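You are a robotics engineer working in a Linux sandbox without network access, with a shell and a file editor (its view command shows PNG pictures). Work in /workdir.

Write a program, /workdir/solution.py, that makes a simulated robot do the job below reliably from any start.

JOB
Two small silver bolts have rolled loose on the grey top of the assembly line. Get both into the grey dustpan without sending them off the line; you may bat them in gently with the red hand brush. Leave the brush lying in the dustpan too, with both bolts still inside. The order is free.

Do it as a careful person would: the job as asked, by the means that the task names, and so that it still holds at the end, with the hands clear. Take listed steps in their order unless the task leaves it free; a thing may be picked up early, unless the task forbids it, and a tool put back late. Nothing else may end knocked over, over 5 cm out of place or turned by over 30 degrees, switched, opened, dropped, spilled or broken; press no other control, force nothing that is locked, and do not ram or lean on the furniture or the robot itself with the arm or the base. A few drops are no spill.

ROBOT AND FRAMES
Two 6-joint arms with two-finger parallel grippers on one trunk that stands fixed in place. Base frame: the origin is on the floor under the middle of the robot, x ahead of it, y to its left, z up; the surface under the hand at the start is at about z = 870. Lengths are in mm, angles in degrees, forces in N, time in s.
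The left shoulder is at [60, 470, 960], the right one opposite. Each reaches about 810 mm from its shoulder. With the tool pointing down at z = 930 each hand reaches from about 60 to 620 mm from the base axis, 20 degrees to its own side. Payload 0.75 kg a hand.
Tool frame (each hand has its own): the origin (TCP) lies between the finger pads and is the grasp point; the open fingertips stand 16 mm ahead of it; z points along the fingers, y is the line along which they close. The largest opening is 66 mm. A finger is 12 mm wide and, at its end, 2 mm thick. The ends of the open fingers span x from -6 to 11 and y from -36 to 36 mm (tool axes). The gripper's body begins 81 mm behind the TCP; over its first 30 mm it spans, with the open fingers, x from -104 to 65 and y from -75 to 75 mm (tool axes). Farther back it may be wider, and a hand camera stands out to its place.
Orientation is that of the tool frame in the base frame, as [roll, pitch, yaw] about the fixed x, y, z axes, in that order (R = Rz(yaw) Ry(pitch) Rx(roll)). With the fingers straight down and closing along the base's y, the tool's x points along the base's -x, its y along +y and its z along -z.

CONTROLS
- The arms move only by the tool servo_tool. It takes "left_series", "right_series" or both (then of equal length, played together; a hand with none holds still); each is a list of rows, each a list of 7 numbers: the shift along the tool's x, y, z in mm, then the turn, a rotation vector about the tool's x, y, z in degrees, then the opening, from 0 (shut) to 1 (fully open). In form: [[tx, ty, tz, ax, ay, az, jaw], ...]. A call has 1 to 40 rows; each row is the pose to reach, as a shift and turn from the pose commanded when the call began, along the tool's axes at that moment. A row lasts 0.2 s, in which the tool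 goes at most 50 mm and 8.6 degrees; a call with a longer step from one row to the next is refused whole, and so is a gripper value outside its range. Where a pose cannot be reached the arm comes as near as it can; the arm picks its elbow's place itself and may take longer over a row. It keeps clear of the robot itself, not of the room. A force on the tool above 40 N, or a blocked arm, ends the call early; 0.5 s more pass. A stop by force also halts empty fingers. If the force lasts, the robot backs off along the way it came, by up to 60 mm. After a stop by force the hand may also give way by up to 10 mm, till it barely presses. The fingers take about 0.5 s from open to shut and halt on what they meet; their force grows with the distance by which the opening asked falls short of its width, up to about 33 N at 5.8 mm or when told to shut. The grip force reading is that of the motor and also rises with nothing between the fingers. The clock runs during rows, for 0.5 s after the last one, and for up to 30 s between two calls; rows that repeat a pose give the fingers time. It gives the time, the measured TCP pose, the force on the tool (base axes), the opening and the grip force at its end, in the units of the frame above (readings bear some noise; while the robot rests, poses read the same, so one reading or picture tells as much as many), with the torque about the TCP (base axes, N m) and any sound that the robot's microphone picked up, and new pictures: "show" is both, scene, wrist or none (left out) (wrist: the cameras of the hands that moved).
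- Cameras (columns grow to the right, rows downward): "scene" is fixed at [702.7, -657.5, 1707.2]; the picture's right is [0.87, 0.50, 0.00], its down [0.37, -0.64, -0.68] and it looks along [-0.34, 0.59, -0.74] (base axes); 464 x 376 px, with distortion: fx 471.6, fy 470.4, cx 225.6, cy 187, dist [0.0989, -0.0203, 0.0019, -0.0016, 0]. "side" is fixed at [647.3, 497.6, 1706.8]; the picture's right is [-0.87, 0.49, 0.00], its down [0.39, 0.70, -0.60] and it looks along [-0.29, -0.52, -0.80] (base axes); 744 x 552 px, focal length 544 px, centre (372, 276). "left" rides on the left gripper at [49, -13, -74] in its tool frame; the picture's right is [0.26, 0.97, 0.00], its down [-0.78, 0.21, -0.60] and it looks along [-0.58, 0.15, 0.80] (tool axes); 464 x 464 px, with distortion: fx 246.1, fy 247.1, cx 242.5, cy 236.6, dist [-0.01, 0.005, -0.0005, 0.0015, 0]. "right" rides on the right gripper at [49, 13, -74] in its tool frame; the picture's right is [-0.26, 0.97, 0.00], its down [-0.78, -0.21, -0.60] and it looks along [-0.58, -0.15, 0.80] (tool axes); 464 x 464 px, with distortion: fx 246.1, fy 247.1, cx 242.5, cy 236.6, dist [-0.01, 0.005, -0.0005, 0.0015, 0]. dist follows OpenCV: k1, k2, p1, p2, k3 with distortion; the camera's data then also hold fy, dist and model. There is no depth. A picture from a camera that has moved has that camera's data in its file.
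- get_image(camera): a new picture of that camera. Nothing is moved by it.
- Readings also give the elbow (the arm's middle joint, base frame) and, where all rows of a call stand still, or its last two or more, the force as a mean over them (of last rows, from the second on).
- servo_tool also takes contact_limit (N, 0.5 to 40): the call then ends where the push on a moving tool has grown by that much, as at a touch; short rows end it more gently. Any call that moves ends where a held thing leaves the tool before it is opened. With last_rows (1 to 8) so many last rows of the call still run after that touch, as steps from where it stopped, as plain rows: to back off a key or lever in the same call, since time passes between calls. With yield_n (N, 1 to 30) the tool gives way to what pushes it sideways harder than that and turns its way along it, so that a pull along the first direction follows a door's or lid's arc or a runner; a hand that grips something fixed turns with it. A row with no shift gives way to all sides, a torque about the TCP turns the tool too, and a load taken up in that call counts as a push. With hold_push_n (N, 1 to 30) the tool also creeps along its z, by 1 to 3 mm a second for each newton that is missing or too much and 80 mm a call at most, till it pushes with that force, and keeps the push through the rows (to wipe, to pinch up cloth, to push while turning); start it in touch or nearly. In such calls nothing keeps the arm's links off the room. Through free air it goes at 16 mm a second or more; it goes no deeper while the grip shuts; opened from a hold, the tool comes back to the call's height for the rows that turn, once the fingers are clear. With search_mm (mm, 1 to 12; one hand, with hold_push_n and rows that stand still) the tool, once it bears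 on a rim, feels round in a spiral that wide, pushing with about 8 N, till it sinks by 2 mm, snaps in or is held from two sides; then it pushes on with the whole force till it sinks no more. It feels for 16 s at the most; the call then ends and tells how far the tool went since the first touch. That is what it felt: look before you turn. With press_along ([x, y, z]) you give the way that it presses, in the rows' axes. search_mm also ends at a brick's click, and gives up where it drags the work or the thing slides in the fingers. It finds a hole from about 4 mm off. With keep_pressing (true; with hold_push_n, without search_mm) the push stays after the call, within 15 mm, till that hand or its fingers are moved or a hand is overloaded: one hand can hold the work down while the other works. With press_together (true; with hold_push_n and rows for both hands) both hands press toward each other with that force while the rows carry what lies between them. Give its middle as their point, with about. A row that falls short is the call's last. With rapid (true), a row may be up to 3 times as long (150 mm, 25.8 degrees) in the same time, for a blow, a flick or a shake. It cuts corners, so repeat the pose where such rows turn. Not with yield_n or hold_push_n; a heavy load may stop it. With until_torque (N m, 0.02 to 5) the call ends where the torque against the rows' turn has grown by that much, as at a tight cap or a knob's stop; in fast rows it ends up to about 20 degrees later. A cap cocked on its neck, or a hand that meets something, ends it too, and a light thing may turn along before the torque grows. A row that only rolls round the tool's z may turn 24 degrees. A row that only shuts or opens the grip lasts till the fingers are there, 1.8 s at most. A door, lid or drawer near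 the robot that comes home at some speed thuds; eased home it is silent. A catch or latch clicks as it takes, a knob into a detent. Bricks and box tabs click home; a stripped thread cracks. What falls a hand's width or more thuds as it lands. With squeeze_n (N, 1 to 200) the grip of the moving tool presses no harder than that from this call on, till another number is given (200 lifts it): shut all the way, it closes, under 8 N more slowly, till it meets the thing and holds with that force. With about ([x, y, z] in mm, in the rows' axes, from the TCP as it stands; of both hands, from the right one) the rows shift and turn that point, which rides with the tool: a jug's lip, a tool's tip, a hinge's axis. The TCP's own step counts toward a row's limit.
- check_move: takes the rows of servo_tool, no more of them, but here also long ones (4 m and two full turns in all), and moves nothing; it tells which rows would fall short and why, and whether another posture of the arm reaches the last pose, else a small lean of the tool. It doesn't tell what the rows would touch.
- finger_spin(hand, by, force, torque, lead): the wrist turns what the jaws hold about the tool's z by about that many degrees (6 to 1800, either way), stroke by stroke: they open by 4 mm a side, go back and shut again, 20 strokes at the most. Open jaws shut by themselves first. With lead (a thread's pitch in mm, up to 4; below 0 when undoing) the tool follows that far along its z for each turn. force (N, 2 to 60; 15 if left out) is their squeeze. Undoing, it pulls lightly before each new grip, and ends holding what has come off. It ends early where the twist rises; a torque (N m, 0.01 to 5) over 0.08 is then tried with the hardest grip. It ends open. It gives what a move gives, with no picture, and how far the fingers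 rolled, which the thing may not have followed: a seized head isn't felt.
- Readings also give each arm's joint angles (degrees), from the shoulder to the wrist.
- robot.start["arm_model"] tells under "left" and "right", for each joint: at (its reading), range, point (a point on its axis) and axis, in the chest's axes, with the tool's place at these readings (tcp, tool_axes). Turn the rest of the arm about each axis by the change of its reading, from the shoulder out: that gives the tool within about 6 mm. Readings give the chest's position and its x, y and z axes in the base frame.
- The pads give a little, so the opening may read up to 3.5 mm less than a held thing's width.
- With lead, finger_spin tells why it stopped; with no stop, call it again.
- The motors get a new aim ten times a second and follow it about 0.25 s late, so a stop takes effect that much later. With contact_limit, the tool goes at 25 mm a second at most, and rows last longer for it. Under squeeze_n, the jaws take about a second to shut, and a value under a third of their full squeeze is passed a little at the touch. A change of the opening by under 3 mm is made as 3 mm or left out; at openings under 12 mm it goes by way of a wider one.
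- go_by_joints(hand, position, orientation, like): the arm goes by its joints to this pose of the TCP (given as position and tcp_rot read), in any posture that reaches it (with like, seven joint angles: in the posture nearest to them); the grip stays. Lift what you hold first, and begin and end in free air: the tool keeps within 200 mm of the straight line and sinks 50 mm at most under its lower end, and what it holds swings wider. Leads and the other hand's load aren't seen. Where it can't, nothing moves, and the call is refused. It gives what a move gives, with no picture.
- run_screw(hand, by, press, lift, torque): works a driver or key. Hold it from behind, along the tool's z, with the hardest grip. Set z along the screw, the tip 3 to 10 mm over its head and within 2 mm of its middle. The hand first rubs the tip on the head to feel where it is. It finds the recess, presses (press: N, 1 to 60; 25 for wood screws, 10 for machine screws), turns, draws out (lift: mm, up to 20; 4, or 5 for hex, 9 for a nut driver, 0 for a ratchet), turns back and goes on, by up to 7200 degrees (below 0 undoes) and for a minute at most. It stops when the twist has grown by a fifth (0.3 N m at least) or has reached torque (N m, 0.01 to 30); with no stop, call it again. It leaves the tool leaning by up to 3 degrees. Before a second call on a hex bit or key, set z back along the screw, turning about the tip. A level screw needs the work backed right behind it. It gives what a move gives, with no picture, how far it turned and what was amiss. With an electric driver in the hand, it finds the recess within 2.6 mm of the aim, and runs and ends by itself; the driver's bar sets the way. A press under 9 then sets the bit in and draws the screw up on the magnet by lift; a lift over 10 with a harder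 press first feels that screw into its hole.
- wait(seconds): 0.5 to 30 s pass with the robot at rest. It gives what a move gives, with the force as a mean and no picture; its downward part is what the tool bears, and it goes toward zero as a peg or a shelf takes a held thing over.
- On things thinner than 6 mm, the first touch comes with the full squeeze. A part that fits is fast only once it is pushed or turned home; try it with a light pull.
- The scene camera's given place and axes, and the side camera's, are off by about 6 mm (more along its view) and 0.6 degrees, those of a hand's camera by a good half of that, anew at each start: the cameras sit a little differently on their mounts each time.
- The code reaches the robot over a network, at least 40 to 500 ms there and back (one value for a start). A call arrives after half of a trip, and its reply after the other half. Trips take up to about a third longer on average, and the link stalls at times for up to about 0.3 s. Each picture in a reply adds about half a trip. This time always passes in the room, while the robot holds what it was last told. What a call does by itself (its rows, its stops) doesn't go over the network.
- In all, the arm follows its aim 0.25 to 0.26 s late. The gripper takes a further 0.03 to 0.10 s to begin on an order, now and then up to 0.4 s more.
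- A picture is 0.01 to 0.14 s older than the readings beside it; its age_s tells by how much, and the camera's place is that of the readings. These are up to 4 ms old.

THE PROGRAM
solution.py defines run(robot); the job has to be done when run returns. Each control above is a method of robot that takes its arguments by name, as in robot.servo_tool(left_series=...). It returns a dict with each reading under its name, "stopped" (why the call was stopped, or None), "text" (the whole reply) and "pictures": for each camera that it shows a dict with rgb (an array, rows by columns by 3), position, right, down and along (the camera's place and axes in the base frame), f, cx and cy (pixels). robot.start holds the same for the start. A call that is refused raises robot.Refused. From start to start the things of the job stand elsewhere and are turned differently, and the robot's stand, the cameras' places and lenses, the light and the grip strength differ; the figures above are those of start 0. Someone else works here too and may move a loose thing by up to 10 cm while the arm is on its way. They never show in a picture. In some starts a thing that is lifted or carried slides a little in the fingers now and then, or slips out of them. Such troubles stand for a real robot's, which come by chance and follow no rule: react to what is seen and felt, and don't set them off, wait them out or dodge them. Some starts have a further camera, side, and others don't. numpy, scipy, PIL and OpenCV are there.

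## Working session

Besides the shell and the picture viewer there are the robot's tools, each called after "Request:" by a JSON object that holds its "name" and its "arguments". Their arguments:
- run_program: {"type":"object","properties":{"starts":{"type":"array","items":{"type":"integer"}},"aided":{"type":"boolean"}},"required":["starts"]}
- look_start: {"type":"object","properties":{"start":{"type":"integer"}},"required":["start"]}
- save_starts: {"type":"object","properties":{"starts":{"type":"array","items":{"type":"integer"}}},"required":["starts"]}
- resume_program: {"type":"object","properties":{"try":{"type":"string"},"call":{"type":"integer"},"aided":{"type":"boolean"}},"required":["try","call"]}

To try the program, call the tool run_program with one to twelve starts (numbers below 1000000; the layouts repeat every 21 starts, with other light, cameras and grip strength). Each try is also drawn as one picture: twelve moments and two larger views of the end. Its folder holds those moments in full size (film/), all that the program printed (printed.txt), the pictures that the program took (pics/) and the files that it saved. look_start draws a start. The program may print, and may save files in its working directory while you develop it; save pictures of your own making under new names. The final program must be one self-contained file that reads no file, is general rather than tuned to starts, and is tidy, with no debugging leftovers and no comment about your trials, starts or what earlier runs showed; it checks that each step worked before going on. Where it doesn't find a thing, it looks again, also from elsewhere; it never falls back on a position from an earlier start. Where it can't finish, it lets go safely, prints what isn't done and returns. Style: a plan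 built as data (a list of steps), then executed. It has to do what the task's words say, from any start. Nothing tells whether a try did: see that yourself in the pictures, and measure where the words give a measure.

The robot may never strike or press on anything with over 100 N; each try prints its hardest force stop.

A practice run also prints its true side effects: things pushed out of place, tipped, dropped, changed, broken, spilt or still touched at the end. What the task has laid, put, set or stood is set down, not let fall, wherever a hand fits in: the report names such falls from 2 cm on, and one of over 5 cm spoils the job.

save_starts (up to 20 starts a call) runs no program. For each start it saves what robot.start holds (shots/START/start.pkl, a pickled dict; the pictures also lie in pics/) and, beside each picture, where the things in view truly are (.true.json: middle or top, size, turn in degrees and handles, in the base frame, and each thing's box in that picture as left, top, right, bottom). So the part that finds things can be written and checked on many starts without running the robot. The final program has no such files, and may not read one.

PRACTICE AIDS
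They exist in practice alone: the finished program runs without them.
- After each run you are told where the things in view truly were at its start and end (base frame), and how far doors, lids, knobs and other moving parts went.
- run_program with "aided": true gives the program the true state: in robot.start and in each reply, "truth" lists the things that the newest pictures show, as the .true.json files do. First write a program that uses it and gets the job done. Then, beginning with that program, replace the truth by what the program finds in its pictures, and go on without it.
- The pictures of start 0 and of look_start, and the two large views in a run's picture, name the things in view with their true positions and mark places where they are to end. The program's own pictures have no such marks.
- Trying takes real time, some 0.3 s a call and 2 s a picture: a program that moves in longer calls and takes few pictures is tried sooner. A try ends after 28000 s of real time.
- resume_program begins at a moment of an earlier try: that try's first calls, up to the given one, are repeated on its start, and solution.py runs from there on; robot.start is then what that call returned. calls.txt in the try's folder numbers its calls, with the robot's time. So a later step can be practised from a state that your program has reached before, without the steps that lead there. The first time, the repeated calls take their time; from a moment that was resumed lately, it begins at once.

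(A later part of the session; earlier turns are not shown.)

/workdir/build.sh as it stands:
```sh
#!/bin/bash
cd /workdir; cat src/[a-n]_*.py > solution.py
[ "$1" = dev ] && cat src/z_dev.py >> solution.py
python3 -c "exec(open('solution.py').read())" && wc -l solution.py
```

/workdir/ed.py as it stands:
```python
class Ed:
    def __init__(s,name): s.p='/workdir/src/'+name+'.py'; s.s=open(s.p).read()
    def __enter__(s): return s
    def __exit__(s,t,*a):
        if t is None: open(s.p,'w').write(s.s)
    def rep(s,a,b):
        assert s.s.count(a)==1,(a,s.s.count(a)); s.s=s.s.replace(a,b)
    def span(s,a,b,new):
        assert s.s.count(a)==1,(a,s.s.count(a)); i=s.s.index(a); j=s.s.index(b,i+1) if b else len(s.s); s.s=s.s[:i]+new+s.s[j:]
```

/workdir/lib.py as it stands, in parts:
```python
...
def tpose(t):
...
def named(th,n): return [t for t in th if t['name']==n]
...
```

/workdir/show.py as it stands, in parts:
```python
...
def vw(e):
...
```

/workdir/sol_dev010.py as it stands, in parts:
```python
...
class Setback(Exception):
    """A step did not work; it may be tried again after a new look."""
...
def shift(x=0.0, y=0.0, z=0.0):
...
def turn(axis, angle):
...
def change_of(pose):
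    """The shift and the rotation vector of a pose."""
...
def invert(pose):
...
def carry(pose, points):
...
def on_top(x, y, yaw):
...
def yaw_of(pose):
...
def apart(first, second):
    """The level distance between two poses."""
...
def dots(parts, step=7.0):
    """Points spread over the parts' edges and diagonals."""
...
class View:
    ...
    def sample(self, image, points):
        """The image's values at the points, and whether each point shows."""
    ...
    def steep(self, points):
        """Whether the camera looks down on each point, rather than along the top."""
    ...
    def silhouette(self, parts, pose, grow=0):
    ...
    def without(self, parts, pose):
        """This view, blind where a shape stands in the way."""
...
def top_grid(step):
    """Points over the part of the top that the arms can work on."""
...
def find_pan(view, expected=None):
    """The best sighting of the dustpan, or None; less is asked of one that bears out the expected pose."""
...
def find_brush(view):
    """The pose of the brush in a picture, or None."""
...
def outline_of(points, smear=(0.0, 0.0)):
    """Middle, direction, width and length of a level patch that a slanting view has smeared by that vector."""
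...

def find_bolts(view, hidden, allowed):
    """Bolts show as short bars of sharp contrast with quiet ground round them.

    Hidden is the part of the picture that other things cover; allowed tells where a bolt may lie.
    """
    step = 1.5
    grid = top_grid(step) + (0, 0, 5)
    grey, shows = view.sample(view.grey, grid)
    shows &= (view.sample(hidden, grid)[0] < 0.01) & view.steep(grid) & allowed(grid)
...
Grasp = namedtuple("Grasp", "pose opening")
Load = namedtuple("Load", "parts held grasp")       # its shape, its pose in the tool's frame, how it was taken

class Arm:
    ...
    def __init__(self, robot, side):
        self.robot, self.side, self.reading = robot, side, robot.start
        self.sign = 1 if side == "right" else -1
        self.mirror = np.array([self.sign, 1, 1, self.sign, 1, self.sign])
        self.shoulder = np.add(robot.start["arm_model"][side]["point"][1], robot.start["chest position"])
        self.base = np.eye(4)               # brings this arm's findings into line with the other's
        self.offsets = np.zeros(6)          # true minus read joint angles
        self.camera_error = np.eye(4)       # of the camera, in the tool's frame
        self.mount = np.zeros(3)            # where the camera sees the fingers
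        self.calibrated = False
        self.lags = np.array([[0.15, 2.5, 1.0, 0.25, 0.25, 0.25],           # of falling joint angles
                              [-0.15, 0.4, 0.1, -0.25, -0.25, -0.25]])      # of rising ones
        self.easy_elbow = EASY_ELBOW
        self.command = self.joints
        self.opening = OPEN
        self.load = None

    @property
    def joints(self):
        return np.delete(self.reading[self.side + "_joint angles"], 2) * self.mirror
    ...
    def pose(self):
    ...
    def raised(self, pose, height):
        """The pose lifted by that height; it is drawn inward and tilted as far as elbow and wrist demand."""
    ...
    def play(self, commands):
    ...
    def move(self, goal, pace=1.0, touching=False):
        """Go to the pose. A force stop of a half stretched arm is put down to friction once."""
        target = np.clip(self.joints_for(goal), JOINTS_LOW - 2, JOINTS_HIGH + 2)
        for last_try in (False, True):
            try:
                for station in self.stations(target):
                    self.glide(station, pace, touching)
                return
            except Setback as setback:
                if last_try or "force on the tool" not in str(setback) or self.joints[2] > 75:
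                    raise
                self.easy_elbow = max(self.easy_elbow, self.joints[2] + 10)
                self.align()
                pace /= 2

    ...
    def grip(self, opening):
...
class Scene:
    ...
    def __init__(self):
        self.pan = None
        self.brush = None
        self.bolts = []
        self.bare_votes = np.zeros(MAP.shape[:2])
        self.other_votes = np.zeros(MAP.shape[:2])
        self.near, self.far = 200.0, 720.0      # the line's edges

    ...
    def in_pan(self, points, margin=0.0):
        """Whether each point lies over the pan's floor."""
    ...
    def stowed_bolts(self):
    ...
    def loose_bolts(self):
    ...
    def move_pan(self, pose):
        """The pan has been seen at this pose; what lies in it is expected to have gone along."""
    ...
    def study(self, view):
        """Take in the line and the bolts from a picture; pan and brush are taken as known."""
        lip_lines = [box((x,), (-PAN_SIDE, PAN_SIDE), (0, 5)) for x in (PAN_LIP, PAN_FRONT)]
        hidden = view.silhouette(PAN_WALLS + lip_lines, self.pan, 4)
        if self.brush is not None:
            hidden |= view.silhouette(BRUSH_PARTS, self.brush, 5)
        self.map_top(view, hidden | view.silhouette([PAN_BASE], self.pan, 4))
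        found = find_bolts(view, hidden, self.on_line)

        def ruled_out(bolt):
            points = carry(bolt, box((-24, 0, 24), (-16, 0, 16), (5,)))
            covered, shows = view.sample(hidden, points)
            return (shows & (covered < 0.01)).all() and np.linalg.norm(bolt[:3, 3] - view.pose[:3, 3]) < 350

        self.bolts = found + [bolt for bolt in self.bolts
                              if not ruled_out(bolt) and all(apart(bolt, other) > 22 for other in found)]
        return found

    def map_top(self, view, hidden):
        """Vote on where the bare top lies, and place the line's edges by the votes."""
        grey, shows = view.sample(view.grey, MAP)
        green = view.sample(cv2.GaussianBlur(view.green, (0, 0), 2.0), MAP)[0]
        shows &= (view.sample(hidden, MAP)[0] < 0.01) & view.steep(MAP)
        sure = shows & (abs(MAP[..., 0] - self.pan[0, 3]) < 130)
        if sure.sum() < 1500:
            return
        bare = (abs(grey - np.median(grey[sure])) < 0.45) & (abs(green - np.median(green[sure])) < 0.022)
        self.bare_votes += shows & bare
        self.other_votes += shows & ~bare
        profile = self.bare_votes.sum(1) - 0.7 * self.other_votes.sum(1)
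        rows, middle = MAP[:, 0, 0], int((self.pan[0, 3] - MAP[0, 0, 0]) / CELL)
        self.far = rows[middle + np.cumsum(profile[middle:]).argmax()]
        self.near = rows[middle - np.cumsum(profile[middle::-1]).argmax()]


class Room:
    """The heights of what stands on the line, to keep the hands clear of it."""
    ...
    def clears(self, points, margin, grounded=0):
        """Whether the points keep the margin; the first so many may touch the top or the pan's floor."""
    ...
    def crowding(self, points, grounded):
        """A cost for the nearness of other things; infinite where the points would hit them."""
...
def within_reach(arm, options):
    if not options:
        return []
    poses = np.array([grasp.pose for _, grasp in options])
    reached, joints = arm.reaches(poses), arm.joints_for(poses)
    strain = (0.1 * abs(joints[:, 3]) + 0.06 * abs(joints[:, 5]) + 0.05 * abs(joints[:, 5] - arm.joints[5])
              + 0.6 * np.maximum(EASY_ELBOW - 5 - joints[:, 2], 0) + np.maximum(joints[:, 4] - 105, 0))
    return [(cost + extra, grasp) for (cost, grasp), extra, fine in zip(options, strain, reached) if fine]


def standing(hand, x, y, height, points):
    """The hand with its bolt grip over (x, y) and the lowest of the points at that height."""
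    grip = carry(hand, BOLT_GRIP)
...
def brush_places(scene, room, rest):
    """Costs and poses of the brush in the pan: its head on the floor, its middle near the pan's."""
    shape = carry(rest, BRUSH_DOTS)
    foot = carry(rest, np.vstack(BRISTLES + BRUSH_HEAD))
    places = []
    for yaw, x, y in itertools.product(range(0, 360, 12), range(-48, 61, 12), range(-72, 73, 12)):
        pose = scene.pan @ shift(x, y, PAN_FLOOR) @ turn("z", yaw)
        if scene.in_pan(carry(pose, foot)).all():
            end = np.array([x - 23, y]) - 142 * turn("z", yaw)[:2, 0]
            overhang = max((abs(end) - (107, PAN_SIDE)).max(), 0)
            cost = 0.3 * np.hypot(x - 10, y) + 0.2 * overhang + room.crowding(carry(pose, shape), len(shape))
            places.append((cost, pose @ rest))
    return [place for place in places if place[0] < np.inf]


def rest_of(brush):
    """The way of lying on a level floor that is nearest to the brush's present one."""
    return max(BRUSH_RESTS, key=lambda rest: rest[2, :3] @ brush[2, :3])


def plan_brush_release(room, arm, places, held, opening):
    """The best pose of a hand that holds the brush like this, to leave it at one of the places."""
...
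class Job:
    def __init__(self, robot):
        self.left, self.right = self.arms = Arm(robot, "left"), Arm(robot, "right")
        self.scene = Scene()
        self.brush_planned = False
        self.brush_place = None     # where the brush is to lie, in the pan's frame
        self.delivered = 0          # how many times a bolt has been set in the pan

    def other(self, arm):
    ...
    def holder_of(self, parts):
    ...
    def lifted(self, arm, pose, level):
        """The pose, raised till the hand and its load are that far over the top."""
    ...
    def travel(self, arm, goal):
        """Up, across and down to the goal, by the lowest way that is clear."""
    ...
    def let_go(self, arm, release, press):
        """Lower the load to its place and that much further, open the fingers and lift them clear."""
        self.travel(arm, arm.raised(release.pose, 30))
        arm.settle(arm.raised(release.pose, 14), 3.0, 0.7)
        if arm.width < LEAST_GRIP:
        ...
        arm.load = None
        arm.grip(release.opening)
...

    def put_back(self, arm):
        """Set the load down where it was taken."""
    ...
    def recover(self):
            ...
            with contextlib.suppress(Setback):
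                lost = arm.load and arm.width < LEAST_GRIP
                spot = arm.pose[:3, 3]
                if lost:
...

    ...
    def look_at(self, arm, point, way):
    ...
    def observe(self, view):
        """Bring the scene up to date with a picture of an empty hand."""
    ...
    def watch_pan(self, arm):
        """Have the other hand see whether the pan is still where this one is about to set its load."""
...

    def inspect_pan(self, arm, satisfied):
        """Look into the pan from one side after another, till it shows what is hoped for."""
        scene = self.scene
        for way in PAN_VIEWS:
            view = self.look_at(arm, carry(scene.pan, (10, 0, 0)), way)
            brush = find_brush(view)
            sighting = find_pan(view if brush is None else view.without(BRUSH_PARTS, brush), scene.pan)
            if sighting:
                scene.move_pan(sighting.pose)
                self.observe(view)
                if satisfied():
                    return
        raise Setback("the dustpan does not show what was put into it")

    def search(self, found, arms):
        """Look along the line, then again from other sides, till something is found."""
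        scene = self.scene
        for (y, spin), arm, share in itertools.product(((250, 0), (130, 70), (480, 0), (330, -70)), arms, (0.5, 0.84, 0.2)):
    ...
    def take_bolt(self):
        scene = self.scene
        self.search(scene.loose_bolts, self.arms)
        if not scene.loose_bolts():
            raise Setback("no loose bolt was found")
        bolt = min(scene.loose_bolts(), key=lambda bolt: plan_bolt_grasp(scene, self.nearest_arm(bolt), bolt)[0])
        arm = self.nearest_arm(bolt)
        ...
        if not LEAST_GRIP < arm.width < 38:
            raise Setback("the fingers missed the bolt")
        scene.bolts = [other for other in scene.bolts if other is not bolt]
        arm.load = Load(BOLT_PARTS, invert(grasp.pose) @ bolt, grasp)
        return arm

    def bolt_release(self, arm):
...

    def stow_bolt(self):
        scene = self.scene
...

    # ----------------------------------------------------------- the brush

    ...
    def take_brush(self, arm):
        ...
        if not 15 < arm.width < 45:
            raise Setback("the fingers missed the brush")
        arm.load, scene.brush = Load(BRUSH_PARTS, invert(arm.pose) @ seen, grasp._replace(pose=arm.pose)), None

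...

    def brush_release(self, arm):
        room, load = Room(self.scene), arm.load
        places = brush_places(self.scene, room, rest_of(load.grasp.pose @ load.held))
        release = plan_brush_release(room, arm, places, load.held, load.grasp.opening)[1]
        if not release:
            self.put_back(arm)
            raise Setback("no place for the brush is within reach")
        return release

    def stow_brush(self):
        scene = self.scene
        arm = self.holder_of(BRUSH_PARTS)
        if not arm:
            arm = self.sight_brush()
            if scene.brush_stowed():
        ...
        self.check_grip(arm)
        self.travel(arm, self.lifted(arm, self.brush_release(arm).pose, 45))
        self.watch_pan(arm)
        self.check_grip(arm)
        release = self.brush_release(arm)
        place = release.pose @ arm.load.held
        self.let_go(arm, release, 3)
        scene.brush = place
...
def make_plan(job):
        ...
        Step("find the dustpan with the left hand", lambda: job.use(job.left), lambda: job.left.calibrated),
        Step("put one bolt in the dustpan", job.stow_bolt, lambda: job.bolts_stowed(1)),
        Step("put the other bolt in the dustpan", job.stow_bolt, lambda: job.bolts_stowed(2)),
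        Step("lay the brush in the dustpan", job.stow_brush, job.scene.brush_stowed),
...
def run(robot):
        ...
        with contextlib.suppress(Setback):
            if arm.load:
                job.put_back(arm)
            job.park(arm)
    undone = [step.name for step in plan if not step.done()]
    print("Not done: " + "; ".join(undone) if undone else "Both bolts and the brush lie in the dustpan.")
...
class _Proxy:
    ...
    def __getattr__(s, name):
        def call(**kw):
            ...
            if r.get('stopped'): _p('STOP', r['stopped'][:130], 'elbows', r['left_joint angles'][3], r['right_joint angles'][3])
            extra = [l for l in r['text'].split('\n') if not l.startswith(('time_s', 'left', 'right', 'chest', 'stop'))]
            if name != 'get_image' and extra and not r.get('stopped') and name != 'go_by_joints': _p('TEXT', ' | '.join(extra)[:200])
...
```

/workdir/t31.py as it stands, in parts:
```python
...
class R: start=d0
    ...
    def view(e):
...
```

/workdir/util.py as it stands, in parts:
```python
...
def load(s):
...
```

View /workdir/v/a.png

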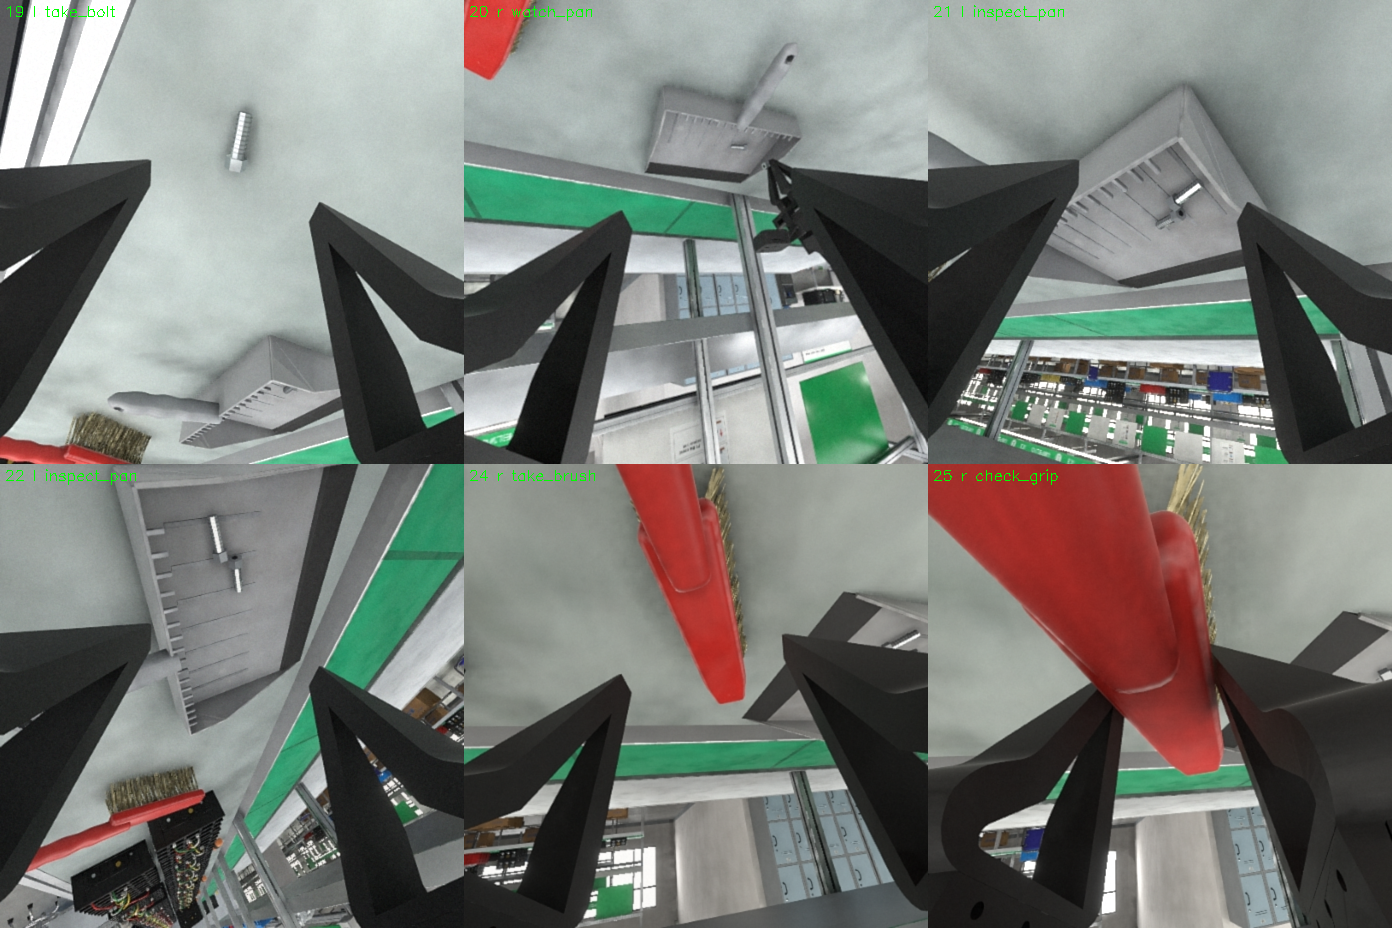

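```bash
cd /workdir
cat > e50.py <<'E'
from ed import Ed
with Ed('f_arm') as e:
    e.span('''        if self.reading["stopped"]:''','''    def align''','''        trouble = self.reading["stopped"] or "out of reach" in self.reading["text"] and "fell short"
        if trouble:
            self.command = self.joints - self.lags[1] * (0, 1, 1, 0, 0, 0)
            raise Setback(f"the {self.side} arm {trouble}")

''')
    e.rep('''abs(way[1:3]).min() < 0.12 or elbows[0] > self.easy_elbow - 0.5:
            return [target]
        elbows[1] = min(elbows[1], self.easy_elbow)''','''abs(way[1:3]).min() < 0.12 or elbows[0] > self.easy_elbow - 1:
            return [target]
        elbows[1] = min(elbows[1], self.easy_elbow)''')
    e.rep('''            stations += [corner, start + after * way]''','''            stations += [np.clip(corner, JOINTS_LOW, JOINTS_HIGH), start + after * way]''')
    e.span('''        if min(start[2], target[2]) < self.easy_elbow:''','''        poses = [self.forward''','''        leader, idler = (1, 2) if abs(way[1]) > abs(way[2]) else (2, 1)
        stretched = min(start[2], target[2]) < self.easy_elbow
        if stretched and abs(way[idler]) < 0.8 and (way[1] * way[2] < 0 or not moving[idler]):
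            moving[idler], way[idler] = False, 0
            resting[idler] = (start - 0.3 * self.lags.mean(0) - 0.7 * self.lags[rising[leader]])[idler]
''')
    e.rep('''        self.play([self.joints - self.lags.mean(0) - (0, 0.25, 0, 0, 0, 0)] * 2)''','''        self.play([self.joints - np.array([[0.5, 0.4, 0.4, 0.5, 0.5, 0.5], [0.5, 0.6, 0.6, 0.5, 0.5, 0.5]]).__mul__(self.lags).sum(0)] * 2)''')
    e.rep('''self.joints - np.array([[0.5, 0.4, 0.4, 0.5, 0.5, 0.5], [0.5, 0.6, 0.6, 0.5, 0.5, 0.5]]).__mul__(self.lags).sum(0)''','''self.joints - np.average(self.lags, axis=0, weights=(0.4, 0.6))''')
E
python3 e50.py; cat t25.py; cat t30.py
```

```text
from lib import *
class Fake:
    def __init__(s,start): s.start=start
NEAR={}
def world(s):
    d,tr=load(s); al=lambda n:[tpose(t) for t in max((named(t,n) for t in tr.values()),key=len)]
    sc=Scene(); sc.pan=al('dustpan')[0]; sc.brush=al('hand brush')[0]; sc.bolts=al('terminal bolt')
    # line edges from fixed views
    for c in('scene','side'):
        v=View(d['pictures'][c]); v.steep=lambda g:np.ones(g.shape[:2],bool); sc.map_top(v,v.silhouette(PAN_WALLS+[PAN_BASE],sc.pan,4)|v.silhouette(BRUSH_PARTS,sc.brush,4))
    sc.far=max(sc.far,sc.near+487); sc.other_votes*=0
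    return d,sc
def desc(A,g):
    T=g.pose; return f'lean {np.degrees(np.arccos(-T[2,2])):.0f} roll {np.degrees(np.arcsin(T[2,1])):.0f} q {np.round(A.joints_for(T)[2:]).astype(int)}'
if __name__=='__main__':
  for s in (1,6,8,10,13,16):
    d,sc=world(s); L,R=Arm(Fake(d),'left'),Arm(Fake(d),'right'); t=time.time()
    c,g,pl=plan_brush(sc,R); print(s,'edges',sc.near,sc.far,'pan',sc.pan[:2,3].round(),round(yaw_of(sc.pan)),'| brush',round(c,0),g and (desc(R,g),round(carry(invert(sc.brush),g.pose[:3,3])[0]),(invert(sc.pan)@pl)[:2,3].round(),round(yaw_of(invert(sc.pan)@pl))),round(time.time()-t,1))
    for b in list(sc.bolts):
        t=time.time(); c,g=plan_bolt_grasp(sc,L,b); o=f'     bolt {b[:2,3]} {c:.0f} '
        if g:
            o+=desc(L,g)+f' skew {abs(wrap(np.degrees(np.arctan2(g.pose[1,1],g.pose[0,1]))+90-yaw_of(b),180)):.0f} {time.time()-t:.1f}s'; t=time.time()
            L.reading=dict(d,**{'left_joint angles':np.insert(L.joints_for(g.pose)*L.mirror,2,0),'left_grip_width':8}); L.load=carry(invert(g.pose)@b,BOLT_DOTS)
            sc.bolts=[x for x in sc.bolts if x is not b]; c,r=plan_bolt_release(sc,L,pl,g); o+=f' -> {c:.0f} '
            if r: p=carry(r.pose,BOLT_GRIP); o+=desc(L,r)+f' {carry(invert(sc.pan),p).round()} {time.time()-t:.1f}s'; sc.bolts.append(on_top(*p[:2],0))
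        print(o)
from show import *
L=getlog('7.1'); print(L[11]['truth'])
ims=[]
for r,i in (('7.1',11),('7.1',13),('7.1',12),('7.4',20),('7.4',21),('7.4',19),('5.0',12),('5.0',20)):
    e=getlog(r)[i]; v=vw(e)
    for t in named(e['truth'],'terminal bolt')[:2]:
        c=np.array(t['centre'])+(e['pan']-tpose(named(e['truth'],'dustpan')[0]))[:3,3]
        x,y=np.meshgrid(np.arange(-45,45,.75),np.arange(-45,45,.75),indexing='ij'); g=np.stack([x+c[0],y+c[1],x*0+875],-1)
        grey,sh=v.sample(v.grey,g)
        if sh.mean()<.5: continue
        sl=np.hypot(*np.gradient(cv2.GaussianBlur(grey[::2,::2],(0,0),.6),1.5))
        a=np.clip(128+200*(grey-np.median(grey)),0,255).astype(np.uint8); s=cv2.resize(np.clip(sl*3000,0,255).astype(np.uint8),(120,120),interpolation=0)
        gr=np.clip(128+2000*(v.sample(v.green,g)[0]-np.median(v.sample(v.green,g)[0])),0,255).astype(np.uint8)
        ims.append(np.vstack([a,s,gr])); print(r,i,np.median(sl).round(4),np.percentile(sl[sl>.025],90).round(3),(sl>.025).sum()*2.25)
cv2.imwrite('v/a.png',cv2.resize(np.hstack(ims),None,fx=1.3,fy=1.3))
```

```bash
cd /workdir; cat > e51.py <<'E'
from ed import Ed
with Ed('e_things') as e:
    e.span('def find_bolts(view, hidden, allowed):',None,'''class BoltMap:
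    """A picture seen from above. Bolts show in it as short bars of sharp contrast with quiet ground round them."""
    STEP = 1.5
    GRID = top_grid(STEP) + (0, 0, 5)

    def __init__(self, view, hidden, allowed):
        """Hidden is the part of the picture that other things cover; allowed tells where a bolt may lie."""
        self.eye = view.pose[:3, 3]
        self.grey, shows = view.sample(view.grey, self.GRID)
        shows &= (view.sample(hidden, self.GRID)[0] < 0.01) & view.steep(self.GRID) & allowed(self.GRID)
        self.shows = ndimage.binary_erosion(shows, iterations=2)
        self.slope = np.hypot(*np.gradient(cv2.GaussianBlur(self.grey, (0, 0), 0.6), self.STEP))
        grain = np.median(self.slope[self.shows]) if self.shows.any() else 0.0
        self.sharp = self.shows & (self.slope > max(0.025, 5 * grain))

    def bolts(self):
        labels = ndimage.label(ndimage.binary_closing(self.sharp, iterations=2))[0]
        bolts = []
        for index, window in enumerate(ndimage.find_objects(labels), 1):
            window = tuple(slice(max(part.start - 12, 0), part.stop + 12) for part in window)
            patch = ndimage.binary_fill_holes(labels[window] == index)
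            if not 350 < patch.sum() * self.STEP ** 2 < 1600:
                continue
            ray = self.GRID[window][patch].mean(0) - self.eye
            smear = (13 + 0.02 * np.linalg.norm(ray)) * ray[:2] / ray[2]
            middle, yaw, (width, length) = outline_of(self.GRID[window][patch], smear)
            distance, shows = ndimage.distance_transform_edt(~patch), self.shows[window]
            border, ground = (distance > 0) & (distance < 2.1), (distance > 2) & (distance < 12) & shows
            if (26 < length < 62 and width > 11 and shows[border].mean() > 0.7
                    and np.percentile(self.slope[window][patch], 90) > 0.042
                    and self.sharp[window][ground].mean() < 0.2
                    and np.median(self.grey[window][ground]) > np.median(self.grey[self.shows]) - 0.7):
                bolts.append(on_top(*middle[:2], yaw))
        return bolts

    def evidence(self, bolt):
        """The area of sharp contrast round a bolt's place, and the share of that place that shows."""
        near = np.linalg.norm(self.GRID[..., :2] - bolt[:2, 3], axis=-1) < 26
        area = (self.sharp[near] & (self.slope[near] > 0.042)).sum() * self.STEP ** 2
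        return area, self.shows[near].mean() * (np.linalg.norm(bolt[:3, 3] - self.eye) < 350)
''')
E
python3 e51.py; cat > t42.py <<'E'
from show import *
import os
def hidden_of(v,e):
    lip=[box((x,),(-PAN_SIDE,PAN_SIDE),(0,5)) for x in (PAN_LIP,PAN_FRONT)]
    h=v.silhouette(PAN_WALLS+lip,e['pan'],4)
    if e['brush'] is not None: h|=v.silhouette(BRUSH_PARTS,e['brush'],5)
    return h
pos=[];neg=[];miss=0;hit=0
for f in sorted(glob.glob('runs/0*/log.pkl')):
    r=f.split('/')[1]
    if int(r[:3]) not in eval(sys.argv[1]): continue
    L=pickle.load(open(f,'rb')); off=np.zeros(3)
    for i,e in enumerate(L):
        if not e['cal'] or e['held'] is not None or e['caller'][-1]=='watch_pan' or not e['truth']: continue
        v=vw(e); P=named(e['truth'],'dustpan')
        if P: off=(e['pan']-tpose(P[0]))[:3,3]
        Bh=named(e['truth'],'hand brush')
        if e['brush'] is not None and Bh and np.linalg.norm(Bh[0]['centre'][:2]-e['brush'][:2,3])>30: continue
        if e['brush'] is None and Bh: continue
        m=BoltMap(v,hidden_of(v,e),lambda p:(p[...,0]>e['edges'][0])&(p[...,0]<e['edges'][1]))
        T=[shift(*off)@tpose(t) for t in named(e['truth'],'terminal bolt')]; F=m.bolts()
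        for b in F:
            if all(apart(b,t)>25 for t in T): print('PHANTOM',r,i,b[:2,3].round(),carry(invert(e['pan']),b[:3,3]).round(),[round(apart(b,t)) for t in T])
        for t in T:
            a,s=m.evidence(t); ok=any(apart(b,t)<25 for b in F)
            if s>.5: pos.append((a,s,ok))
            if s>.9:
                hit+=ok; miss+=not ok
                if not ok or a<60: print('miss' if not ok else 'weak',r,i,a,round(s,2),t[:2,3].round(),round(np.linalg.norm(t[:3,3]-m.eye)))
        for x,y in itertools.product((-40,0,40),(-80,-40,0,40,80)):
            t=e['pan']@shift(x,y)
            if len(T)==2 and all(apart(t,u)>55 for u in T):
                a,s=m.evidence(t)
                if s>.5: neg.append(a)
pos=np.array(pos); print('hit',hit,'miss',miss,'pos',np.percentile(pos[:,0],[0,2,5,10,50,90]),'neg',len(neg),np.percentile(neg,[50,80,90,95,99,100]))
E
time python3 t42.py "(9,10)"
```

```text
miss 010_start1 21 690.75 0.99 [561.   5.] 230
miss 010_start1 22 483.75 0.99 [535.  36.] 247
miss 010_start1 22 713.25 1.0 [560.   8.] 267
miss 010_start1 23 456.75 1.0 [537.  34.] 250
miss 010_start1 23 657.0 1.0 [562.   6.] 268
miss 010_start1 24 594.0 0.93 [538.  34.] 223
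miss 010_start1 24 693.0 1.0 [563.   6.] 244
miss 010_start1 54 616.5 1.0 [561.   4.] 337
miss 010_start10 28 495.0 0.97 [507. -72.] 226
hit 38 miss 9 pos [175.5 228.4 250.3 317.2 470.2 639. ] neg 97 [  0.    0.    9.9  25.2  66.4 256.5]
real	0m41.228s
user	0m51.832s
sys	0m2.710s
```

```bash
cd /workdir; cat > e52.py <<'E'
from ed import Ed
with Ed('e_things') as e:
    e.span('    def bolts(self):',None,'''    def bolts(self):
        labels = ndimage.label(ndimage.binary_closing(self.sharp, iterations=2))[0]
        bolts = []
        for index, window in enumerate(ndimage.find_objects(labels), 1):
            window = tuple(slice(max(part.start - 12, 0), part.stop + 12) for part in window)
            patch = ndimage.binary_fill_holes(labels[window] == index)
            if not 350 < patch.sum() * self.STEP ** 2 < 1600:
                continue
            ray = self.GRID[window][patch].mean(0) - self.eye
            smear = (13 + 0.02 * np.linalg.norm(ray)) * ray[:2] / ray[2]
            middle, yaw, (width, length) = outline_of(self.GRID[window][patch], smear)
            distance, shows = ndimage.distance_transform_edt(~patch), self.shows[window]
            border, ground = (distance > 0) & (distance < 2.1), (distance > 2) & (distance < 12) & shows
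            if (26 < length < 62 and width > 11 and shows[border].mean() > 0.7
                    and np.percentile(self.slope[window][patch], 90) > 0.042
                    and self.sharp[window][ground].mean() < 0.2
                    and np.median(self.grey[window][ground]) > np.median(self.grey[self.shows]) - 0.7):
                bolts.append(on_top(*middle[:2], yaw))
                self.unexplained[window] &= ~patch
        return bolts

    def verdict(self, bolt):
        """On a bolt that was not made out: 1 if something glints at its place, -1 if that is bare, else 0."""
        near = np.linalg.norm(self.GRID[..., :2] - bolt[:2, 3], axis=-1) < 26
        area = self.unexplained[near].sum() * self.STEP ** 2
        if area > 130:
            return 1
        in_sight = self.shows[near].mean() > 0.9 and np.linalg.norm(bolt[:3, 3] - self.eye) < 350
        return -1 if in_sight and area < 70 else 0
''')
    e.rep('''5 * grain))
''','''5 * grain))
        self.unexplained = self.sharp & (self.slope > 0.042)
''')
with Ed('g_scene') as e:
    e.rep('''        self.bolts = []
''','''        self.bolts = []
        self.shown = []                         # the bolts that the last picture bore out
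''')
    e.span('''        found = find_bolts(''','''    def map_top''','''        bolt_map = BoltMap(view, hidden, self.on_line)
        found = bolt_map.bolts()
        others = [(bolt, bolt_map.verdict(bolt)) for bolt in self.bolts
                  if all(apart(bolt, other) > 22 for other in found)]
        self.bolts = found + [bolt for bolt, verdict in others if verdict >= 0]
        self.shown = found + [bolt for bolt, verdict in others if verdict > 0]
        return found

''')
with Ed('f_arm') as e:
    e.rep('''Load = namedtuple("Load", "parts held grasp")       # its shape, its pose in the tool's frame, how it was taken''',
          '''Load = namedtuple("Load", "parts held grasp origin")    # its shape, its pose in the tool, how and where it was taken''')
    e.rep('''        self.load = None

''','''        self.load = None
        self.shunned = []                   # poses at which something went wrong

''')
    e.rep('''self.joints[2] > 75:
                    raise
''','''self.joints[2] > 75:
                    self.shunned.append(goal)
                    raise
''')
with Ed('h_plans') as e:
    e.rep('''np.maximum(joints[:, 4] - 105, 0))
''','''np.maximum(joints[:, 4] - 105, 0))
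    for pose in arm.shunned:
        differences = invert(pose) @ poses
        similar = np.trace(differences[:, :3, :3], axis1=1, axis2=2) > 1 + 2 * np.cos(np.radians(15))
        strain += 15 * (similar & (np.linalg.norm(differences[:, :3, 3], axis=1) < 150))
''')
    e.span('''    shape = carry(rest, BRUSH_DOTS)''','''def rest_of''','''    head, handle = carry(rest, dots(BRISTLES + BRUSH_HEAD)), carry(rest, dots(BRUSH_HANDLE))
    foot = carry(rest, np.vstack(BRISTLES + BRUSH_HEAD))
    places = []
    for yaw, x, y in itertools.product(range(0, 360, 12), range(-48, 61, 12), range(-72, 73, 12)):
        pose = scene.pan @ shift(x, y, PAN_FLOOR) @ turn("z", yaw)
        if scene.in_pan(carry(pose, foot)).all() and room.clears(carry(pose, handle), 2, len(handle)):
            end = np.array([x - 23, y]) - 142 * turn("z", yaw)[:2, 0]
            overhang = max((abs(end) - (107, PAN_SIDE)).max(), 0)
            cost = 0.3 * np.hypot(x, y) + 0.6 * max(x - 30, 0) + 0.2 * overhang
            places.append((cost + room.crowding(carry(pose, head), len(head)), pose @ rest))
    return [place for place in places if place[0] < np.inf]


''')
with Ed('i_job') as e:
    e.rep('''        self.delivered = 0          # how many times a bolt has been set in the pan
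''','''        self.picked = 0             # how many times a bolt has been picked up
        self.line_is_bare = False   # a whole search has shown no loose bolt
''')
    e.rep('''                lost = arm.load and arm.width < LEAST_GRIP
''','''                if arm.load:
                    arm.grip(0)
                lost = arm.load and arm.width < LEAST_GRIP
''')
    e.span('''    def inspect_pan(''','''    def search''','''    def inspect_pan(self, arm, satisfied):
        """Look into the pan from one side after another, till it shows what is hoped for."""
        scene, seen = self.scene, False
        for way in PAN_VIEWS:
            view = self.look_at(arm, carry(scene.pan, (10, 0, 0)), way)
            brush = find_brush(view)
            sighting = find_pan(view if brush is None else view.without(BRUSH_PARTS, brush), scene.pan)
            if sighting:
                seen = True
                scene.move_pan(sighting.pose)
                self.observe(view)
                if satisfied():
                    break
        if not seen:
            raise Setback("the dustpan was not found again")

''')
    e.span('''        self.search(scene.loose_bolts, self.arms)''','''        bolt = min(scene.loose''','')
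    e.rep('''            raise Setback("the fingers missed the bolt")''','''            arm.shunned.append(grasp.pose)
            raise Setback("the fingers missed the bolt")''')
    e.rep('''invert(grasp.pose) @ bolt, grasp)
''','''invert(grasp.pose) @ bolt, grasp, bolt)
        self.picked += 1
''')
    e.span('''    def stow_bolt(self):''','''    # ----------------------------------------------------------- the brush''','''    def stow_bolt(self, count):
        """Bring the bolts in the pan up to this count."""
        scene, arm = self.scene, self.holder_of(BOLT_PARTS)
        if not arm:
            self.search(lambda: scene.loose_bolts() or self.bolts_stowed(count), self.arms)
            self.line_is_bare = not scene.loose_bolts()
            if self.bolts_stowed(count):
                return
            if self.line_is_bare:
                raise Setback("no loose bolt was found")
            arm = self.take_bolt()
        release, pan = self.bolt_release(arm), scene.pan
        self.travel(arm, arm.raised(release.pose, 45))
        self.watch_pan(arm)
        if scene.pan is not pan:
            release = self.bolt_release(arm)
        self.let_go(arm, release, 0)
        scene.bolts.append(on_top(*carry(release.pose, BOLT_GRIP)[:2], yaw_of(release.pose)))
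        self.inspect_pan(arm, lambda: sum(scene.in_pan(bolt[:3, 3]) for bolt in scene.shown) >= count)

    def bolts_stowed(self, count):
        """Whether so many bolts lie in the pan, and it is known how they got there or that none is left."""
        return (self.scene.pan is not None and len(self.scene.stowed_bolts()) >= count
                and (self.picked >= count or self.line_is_bare))

''')
    e.rep('''            raise Setback("the fingers missed the brush")
        arm.load, scene.brush = Load(BRUSH_PARTS, invert(arm.pose) @ seen, grasp._replace(pose=arm.pose)), None''','''            arm.shunned.append(grasp.pose)
            raise Setback("the fingers missed the brush")
        arm.load, scene.brush = Load(BRUSH_PARTS, invert(arm.pose) @ seen, grasp._replace(pose=arm.pose), seen), None''')
    e.span('''    def brush_release(self, arm):''','''    def stow_brush''','''    def brush_release(self, arm):
        """The hand's pose and the brush's place. The floor is to take back some droop, freeing the handle."""
        room, load = Room(self.scene), arm.load
        droop = change_of(load.held @ invert(load.origin) @ load.grasp.pose)[4]
        held = turn("y", -np.clip(droop, -10, 10)) @ load.held
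        places = brush_places(self.scene, room, rest_of(load.origin))
        release = plan_brush_release(room, arm, places, held, load.grasp.opening)[1]
        if not release:
            arm.shunned.append(load.grasp.pose)
            self.put_back(arm)
            raise Setback("no place for the brush is within reach")
        return release, release.pose @ held

''')
    e.rep('self.brush_release(arm).pose, 45))','self.brush_release(arm)[0].pose, 45))')
    e.rep('''        release = self.brush_release(arm)
        place = release.pose @ arm.load.held
''','''        release, place = self.brush_release(arm)
''')
    e.rep('job.stow_bolt, lambda: job.bolts_stowed(1)','lambda: job.stow_bolt(1), lambda: job.bolts_stowed(1)')
    e.rep('job.stow_bolt, lambda: job.bolts_stowed(2)','lambda: job.stow_bolt(2), lambda: job.bolts_stowed(2)')
    e.rep('''        self.travel(arm, arm.raised(release.pose, 30))
''','''        self.travel(arm, self.lifted(arm, arm.raised(release.pose, 30), 15))
''')
with Ed('z_dev') as e:
    e.rep("if not l.startswith(('time_s', 'left', 'right', 'chest', 'stop'))]","if not l.startswith(('time_s', 'left_', 'right_', 'left joints allow', 'right joints allow', 'chest', 'stop'))]")
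E
python3 e52.py; ./build.sh dev
sed -i 's/for s in (1,6,8,10,13,16):/for s in eval(sys.argv[1]):/; s/L.load=carry(invert(g.pose)@b,BOLT_DOTS)/L.load=Load(BOLT_PARTS,invert(g.pose)@b,g,b)/; s/plan_bolt_release(sc,L,pl,g)/plan_bolt_release(sc,L,pl)/' t25.py; (python3 t25.py "range(0,21,2)" > o1.txt &  python3 t25.py "range(1,21,2)" > o2.txt; wait); cat o1.txt o2.txt | sed -E 's/np.float64//g; s/ +/ /g; s/edges [0-9. ]+//; s/array//g; s/ [0-9.]+s//g; s/ roll -?0//g' | cut -c1-170
```

```text
1579 solution.py
0 pan [564. 27.] 85 | brush 78.0 ('lean 30 q [124 29 36 -56]', 37, ([-24., 72.]), -48) 2.1
 bolt [554. 283.] 3 lean 0 q [62 0 77 -8] skew 0 -> 19 lean 35 q [45 0 48 0] [-30. 0. 17.]
 bolt [525. 202.] 7 lean 0 q [ 60 0 79 -71] skew 0 -> 27 lean 40 q [47 0 41 0] [ 0. -40. 18.]
2 pan [566. -26.] 5 | brush 64.0 ('lean 35 q [ 71 -34 57 69]', 33, ([24., 24.]), -120) 1.3
 bolt [628. 144.] 30 lean 35 q [64 4 38 -6] skew 22 -> 35 lean 24 q [38 -8 65 19] [ 0. 70. 14.]
 bolt [690. 320.] 42 lean 44 q [ 39 -44 71 81] skew 22 -> 79 lean 40 q [ 41 -36 63 65] [-20. 40. 20.]
4 pan [538. 39.] 4 | brush 65.0 ('lean 30 q [ 60 -25 62 57]', 37, ([-24., -60.]), 48) 0.9
 bolt [395. 292.] 5 lean 0 q [108 0 59 -71] skew 0 -> 10 lean 8 q [ 47 6 80 -48] [-30. 60. 11.]
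 bolt [647. 210.] 14 lean 24 q [ 48 -10 60 25] skew 0 -> 19 lean 16 q [47 -9 72 35] [20. 70. 13.]
6 pan [644. 50.] 0 | brush 178.0 ('lean 47 q [ 34 -44 71 73]', 109, ([36., 24.]), -120) 0.5
 bolt [611. 214.] 44 lean 12 roll -7 q [ 27 -11 88 -79] skew 15 -> 49 lean 35 q [ 40 23 58 -43] [-10. 60. 19.]
 bolt [732. 238.] 56 lean 41 roll -7 q [ 36 22 49 -46] skew 22 -> 104 lean 35 q [ 33 12 56 -22] [-10. 20. 19.]
8 pan [594. 50.] 0 | brush 111.0 ('lean 40 q [89 -4 27 6]', -58, ([ 0., -36.]), 72) 2.4
 bolt [541. 199.] 53 lean 30 q [ 87 -27 43 55] skew 30 -> 31 lean 16 q [ 34 9 78 -34] [-20. 60. 15.]
 bolt [614. 202.] 16 lean 24 q [ 50 -20 67 57] skew 15 -> 78 lean 24 q [ 34 -14 70 37] [-10. 30. 10.]
10 pan [587. -55.] -92 | brush 51.0 ('lean 24 q [114 3 37 -7]', 37, ([ 36., -36.]), 120) 0.7
 bolt [369. 185.] 3 lean 0 q [ 98 0 63 -13] skew 0 -> 63 lean 35 q [ 39 13 53 -23] [-10. -60. 17.]
 bolt [613. 245.] 24 lean 24 q [ 43 -24 80 80] skew 15 -> 113 lean 44 q [ 42 19 42 -28] [ 30. -70. 24.]
12 pan [457. 70.] -178 | brush 52.0 ('lean 24 q [ 79 -20 57 55]', 37, ([36., 36.]), -120) 0.9
 bolt [472. 301.] 3 lean 0 q [ 91 0 65 -10] skew 0 -> 11 lean 16 q [49 0 68 0] [-20. 50. 13.]
 bolt [685. 253.] 38 lean 47 q [ 62 -47 45 72] skew 23 -> 19 lean 40 q [91 0 21 0] [-40. 0. 13.]
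14 pan [557. -13.] -12 | brush 54.0 ('lean 24 q [120 -28 56 89]', 37, ([-24., -60.]), 48) 1.4
 bolt [481. 231.] 6 lean 0 q [ 80 0 70 -76] skew 0 -> 29 lean 24 q [ 32 14 71 -36] [-10. 60. 15.]
 bolt [602. 231.] 7 lean 8 q [45 0 77 -2] skew 0 -> 68 lean 24 q [ 27 14 74 -36] [-30. 20. 22.]
16 pan [606. -16.] -1 | brush 84.0 ('lean 40 q [101 -47 50 90]', 63, ([48., 12.]), -132) 3.3
 bolt [498. 244.] 6 lean 0 q [ 77 0 71 -81] skew 0 -> 62 lean 35 q [ 45 13 50 -24] [-10. 60. 17.]
 bolt [642. 317.] 25 lean 7 roll -7 q [ 39 0 81 -88] skew 0 -> 101 lean 40 q [ 37 -16 48 25] [30. 70. 17.]
18 pan [568. 23.] -84 | brush 73.0 ('lean 30 q [102 -29 44 61]', 37, ([ 36., -60.]), 120) 1.7
 bolt [330. 293.] 4 lean 0 q [121 0 56 23] skew 0 -> 28 lean 16 q [ 36 -12 80 50] [-20. -70. 13.]
 bolt [506. 363.] 1 lean 0 q [87 0 67 22] skew 0 -> 58 lean 44 q [34 0 43 0] [40. 40. 19.]
20 pan [494. 0.] 0 | brush 46.0 ('lean 30 q [ 88 12 40 -22]', 33, ([12., 36.]), -108) 0.8
 bolt [513. 251.] 8 lean 0 q [ 74 0 73 -92] skew 0 -> 16 lean 0 q [ 41 0 88 -45] [-40. 60. 9.]
 bolt [668. 197.] 19 lean 35 q [ 45 27 57 -51] skew 0 -> 39 lean 8 q [48 -6 80 48] [ 0. 90. 17.]
1 pan [575. -37.] 9 | brush 59.0 ('lean 30 q [119 -34 44 74]', 37, ([-24., -36.]), 48) 1.6
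 bolt [317. 210.] 4 lean 0 q [111 0 58 17] skew 0 -> 36 lean 30 q [ 35 -19 65 39] [-10. 60. 16.]
 bolt [469. 291.] 1 lean 0 q [90 0 66 -5] skew 0 -> 91 lean 30 q [ 40 -10 59 21] [20. 80. 24.]
3 pan [562. -11.] -2 | brush 60.0 ('lean 35 q [ 45 9 52 -15]', 33, ([12., 36.]), -108) 0.8
 bolt [508. 264.] 10 lean 0 q [76 0 71 62] skew 0 -> 51 lean 24 q [ 36 -19 74 54] [-20. 70. 15.]
 bolt [642. 301.] 10 lean 16 q [ 54 3 65 -12] skew 0 -> 79 lean 47 q [30 0 41 0] [ 50. -20. 18.]
5 pan [494. 100.] 0 | brush 80.0 ('lean 40 q [ 63 -37 92 114]', 63, ([36., 24.]), -120) 3.0
 bolt [453. 274.] 21 lean 10 q [ 83 -5 77 -25] skew 0 -> 8 lean 0 q [ 70 0 75 -30] [-30. 60. 12.]
 bolt [528. 273.] 10 lean 0 q [ 72 0 73 -99] skew 0 -> 10 lean 0 q [ 56 0 81 -30] [-30. 10. 9.]
7 pan [517. 3.] 176 | brush 45.0 ('lean 30 q [ 93 32 70 -102]', 33, ([-24., -12.]), 48) 1.0
 bolt [575. 228.] 11 lean 0 q [ 42 0 87 -51] skew 0 -> 15 lean 16 q [ 47 5 69 -18] [ 0. -60. 13.]
 bolt [645. 290.] 19 lean 24 q [ 44 22 75 -68] skew 15 -> 16 lean 44 q [46 0 36 0] [-40. 50. 16.]
9 pan [569. 64.] 164 | brush 88.0 ('lean 30 q [111 -7 32 13]', -33, ([36., 36.]), -120) 1.9
 bolt [571. 308.] 5 lean 0 q [59 0 79 19] skew 0 -> 20 lean 35 q [43 0 49 0] [-40. 10. 17.]
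 bolt [661. 298.] 8 lean 16 q [43 -1 70 2] skew 0 -> 14 lean 35 q [48 0 47 0] [-10. 60. 15.]
11 pan [523. -70.] -12 | brush 40.0 ('lean 24 q [ 71 -14 56 35]', 33, ([12., 36.]), -108) 0.8
 bolt [649. 218.] 23 lean 30 q [ 48 24 62 -55] skew 15 -> 51 lean 24 q [ 39 14 69 -37] [-30. 70. 20.]
 bolt [549. 161.] 8 lean 8 q [ 46 7 81 -60] skew 0 -> 97 lean 35 q [ 44 24 57 -44] [-0. 70. 24.]
13 pan [560. -29.] -27 | brush 46.0 ('lean 24 q [ 77 -12 52 30]', 37, ([-24., -48.]), 48) 0.9
 bolt [446. 206.] 5 lean 0 q [84 0 68 19] skew 0 -> 35 lean 30 q [ 36 10 60 -20] [-10. 60. 16.]
 bolt [731. 302.] 51 lean 47 q [ 33 -43 61 68] skew 30 -> 86 lean 24 q [ 33 7 68 -19] [-40. 20. 17.]
15 pan [540. -54.] 170 | brush 45.0 ('lean 24 q [115 -26 51 73]', 37, ([24., 36.]), -108) 1.1
 bolt [478. 152.] 3 lean 0 q [ 64 0 77 -12] skew 0 -> 32 lean 52 q [35 0 32 0] [-40. 20. 20.]
 bolt [590. 194.] 6 lean 16 q [58 2 63 -8] skew 0 -> 39 lean 52 q [27 0 36 0] [ 0. 80. 19.]
17 pan [588. -4.] 161 | brush 49.0 ('lean 35 q [102 -37 42 69]', 33, ([-24., -12.]), 48) 1.3
 bolt [687. 250.] 13 lean 30 q [51 1 50 -1] skew 8 -> 13 lean 35 q [50 0 45 0] [ 10. -50. 12.]
 bolt [760. 189.] 82 lean 50 q [31 6 35 -7] skew 82 -> 20 lean 50 q [31 0 36 0] [-10. 80. 11.]
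19 pan [554. -43.] -4 | brush 51.0 ('lean 24 q [ 65 24 80 -95]', 37, ([-24., -36.]), 48) 1.3
 bolt [550. 173.] 6 lean 8 q [ 55 2 73 -12] skew 0 -> 40 lean 24 q [31 -7 69 18] [-10. 60. 14.]
 bolt [636. 225.] 13 lean 24 q [ 55 -13 59 33] skew 0 -> 95 lean 30 q [ 31 10 63 -20] [-10. 30. 20.]
```

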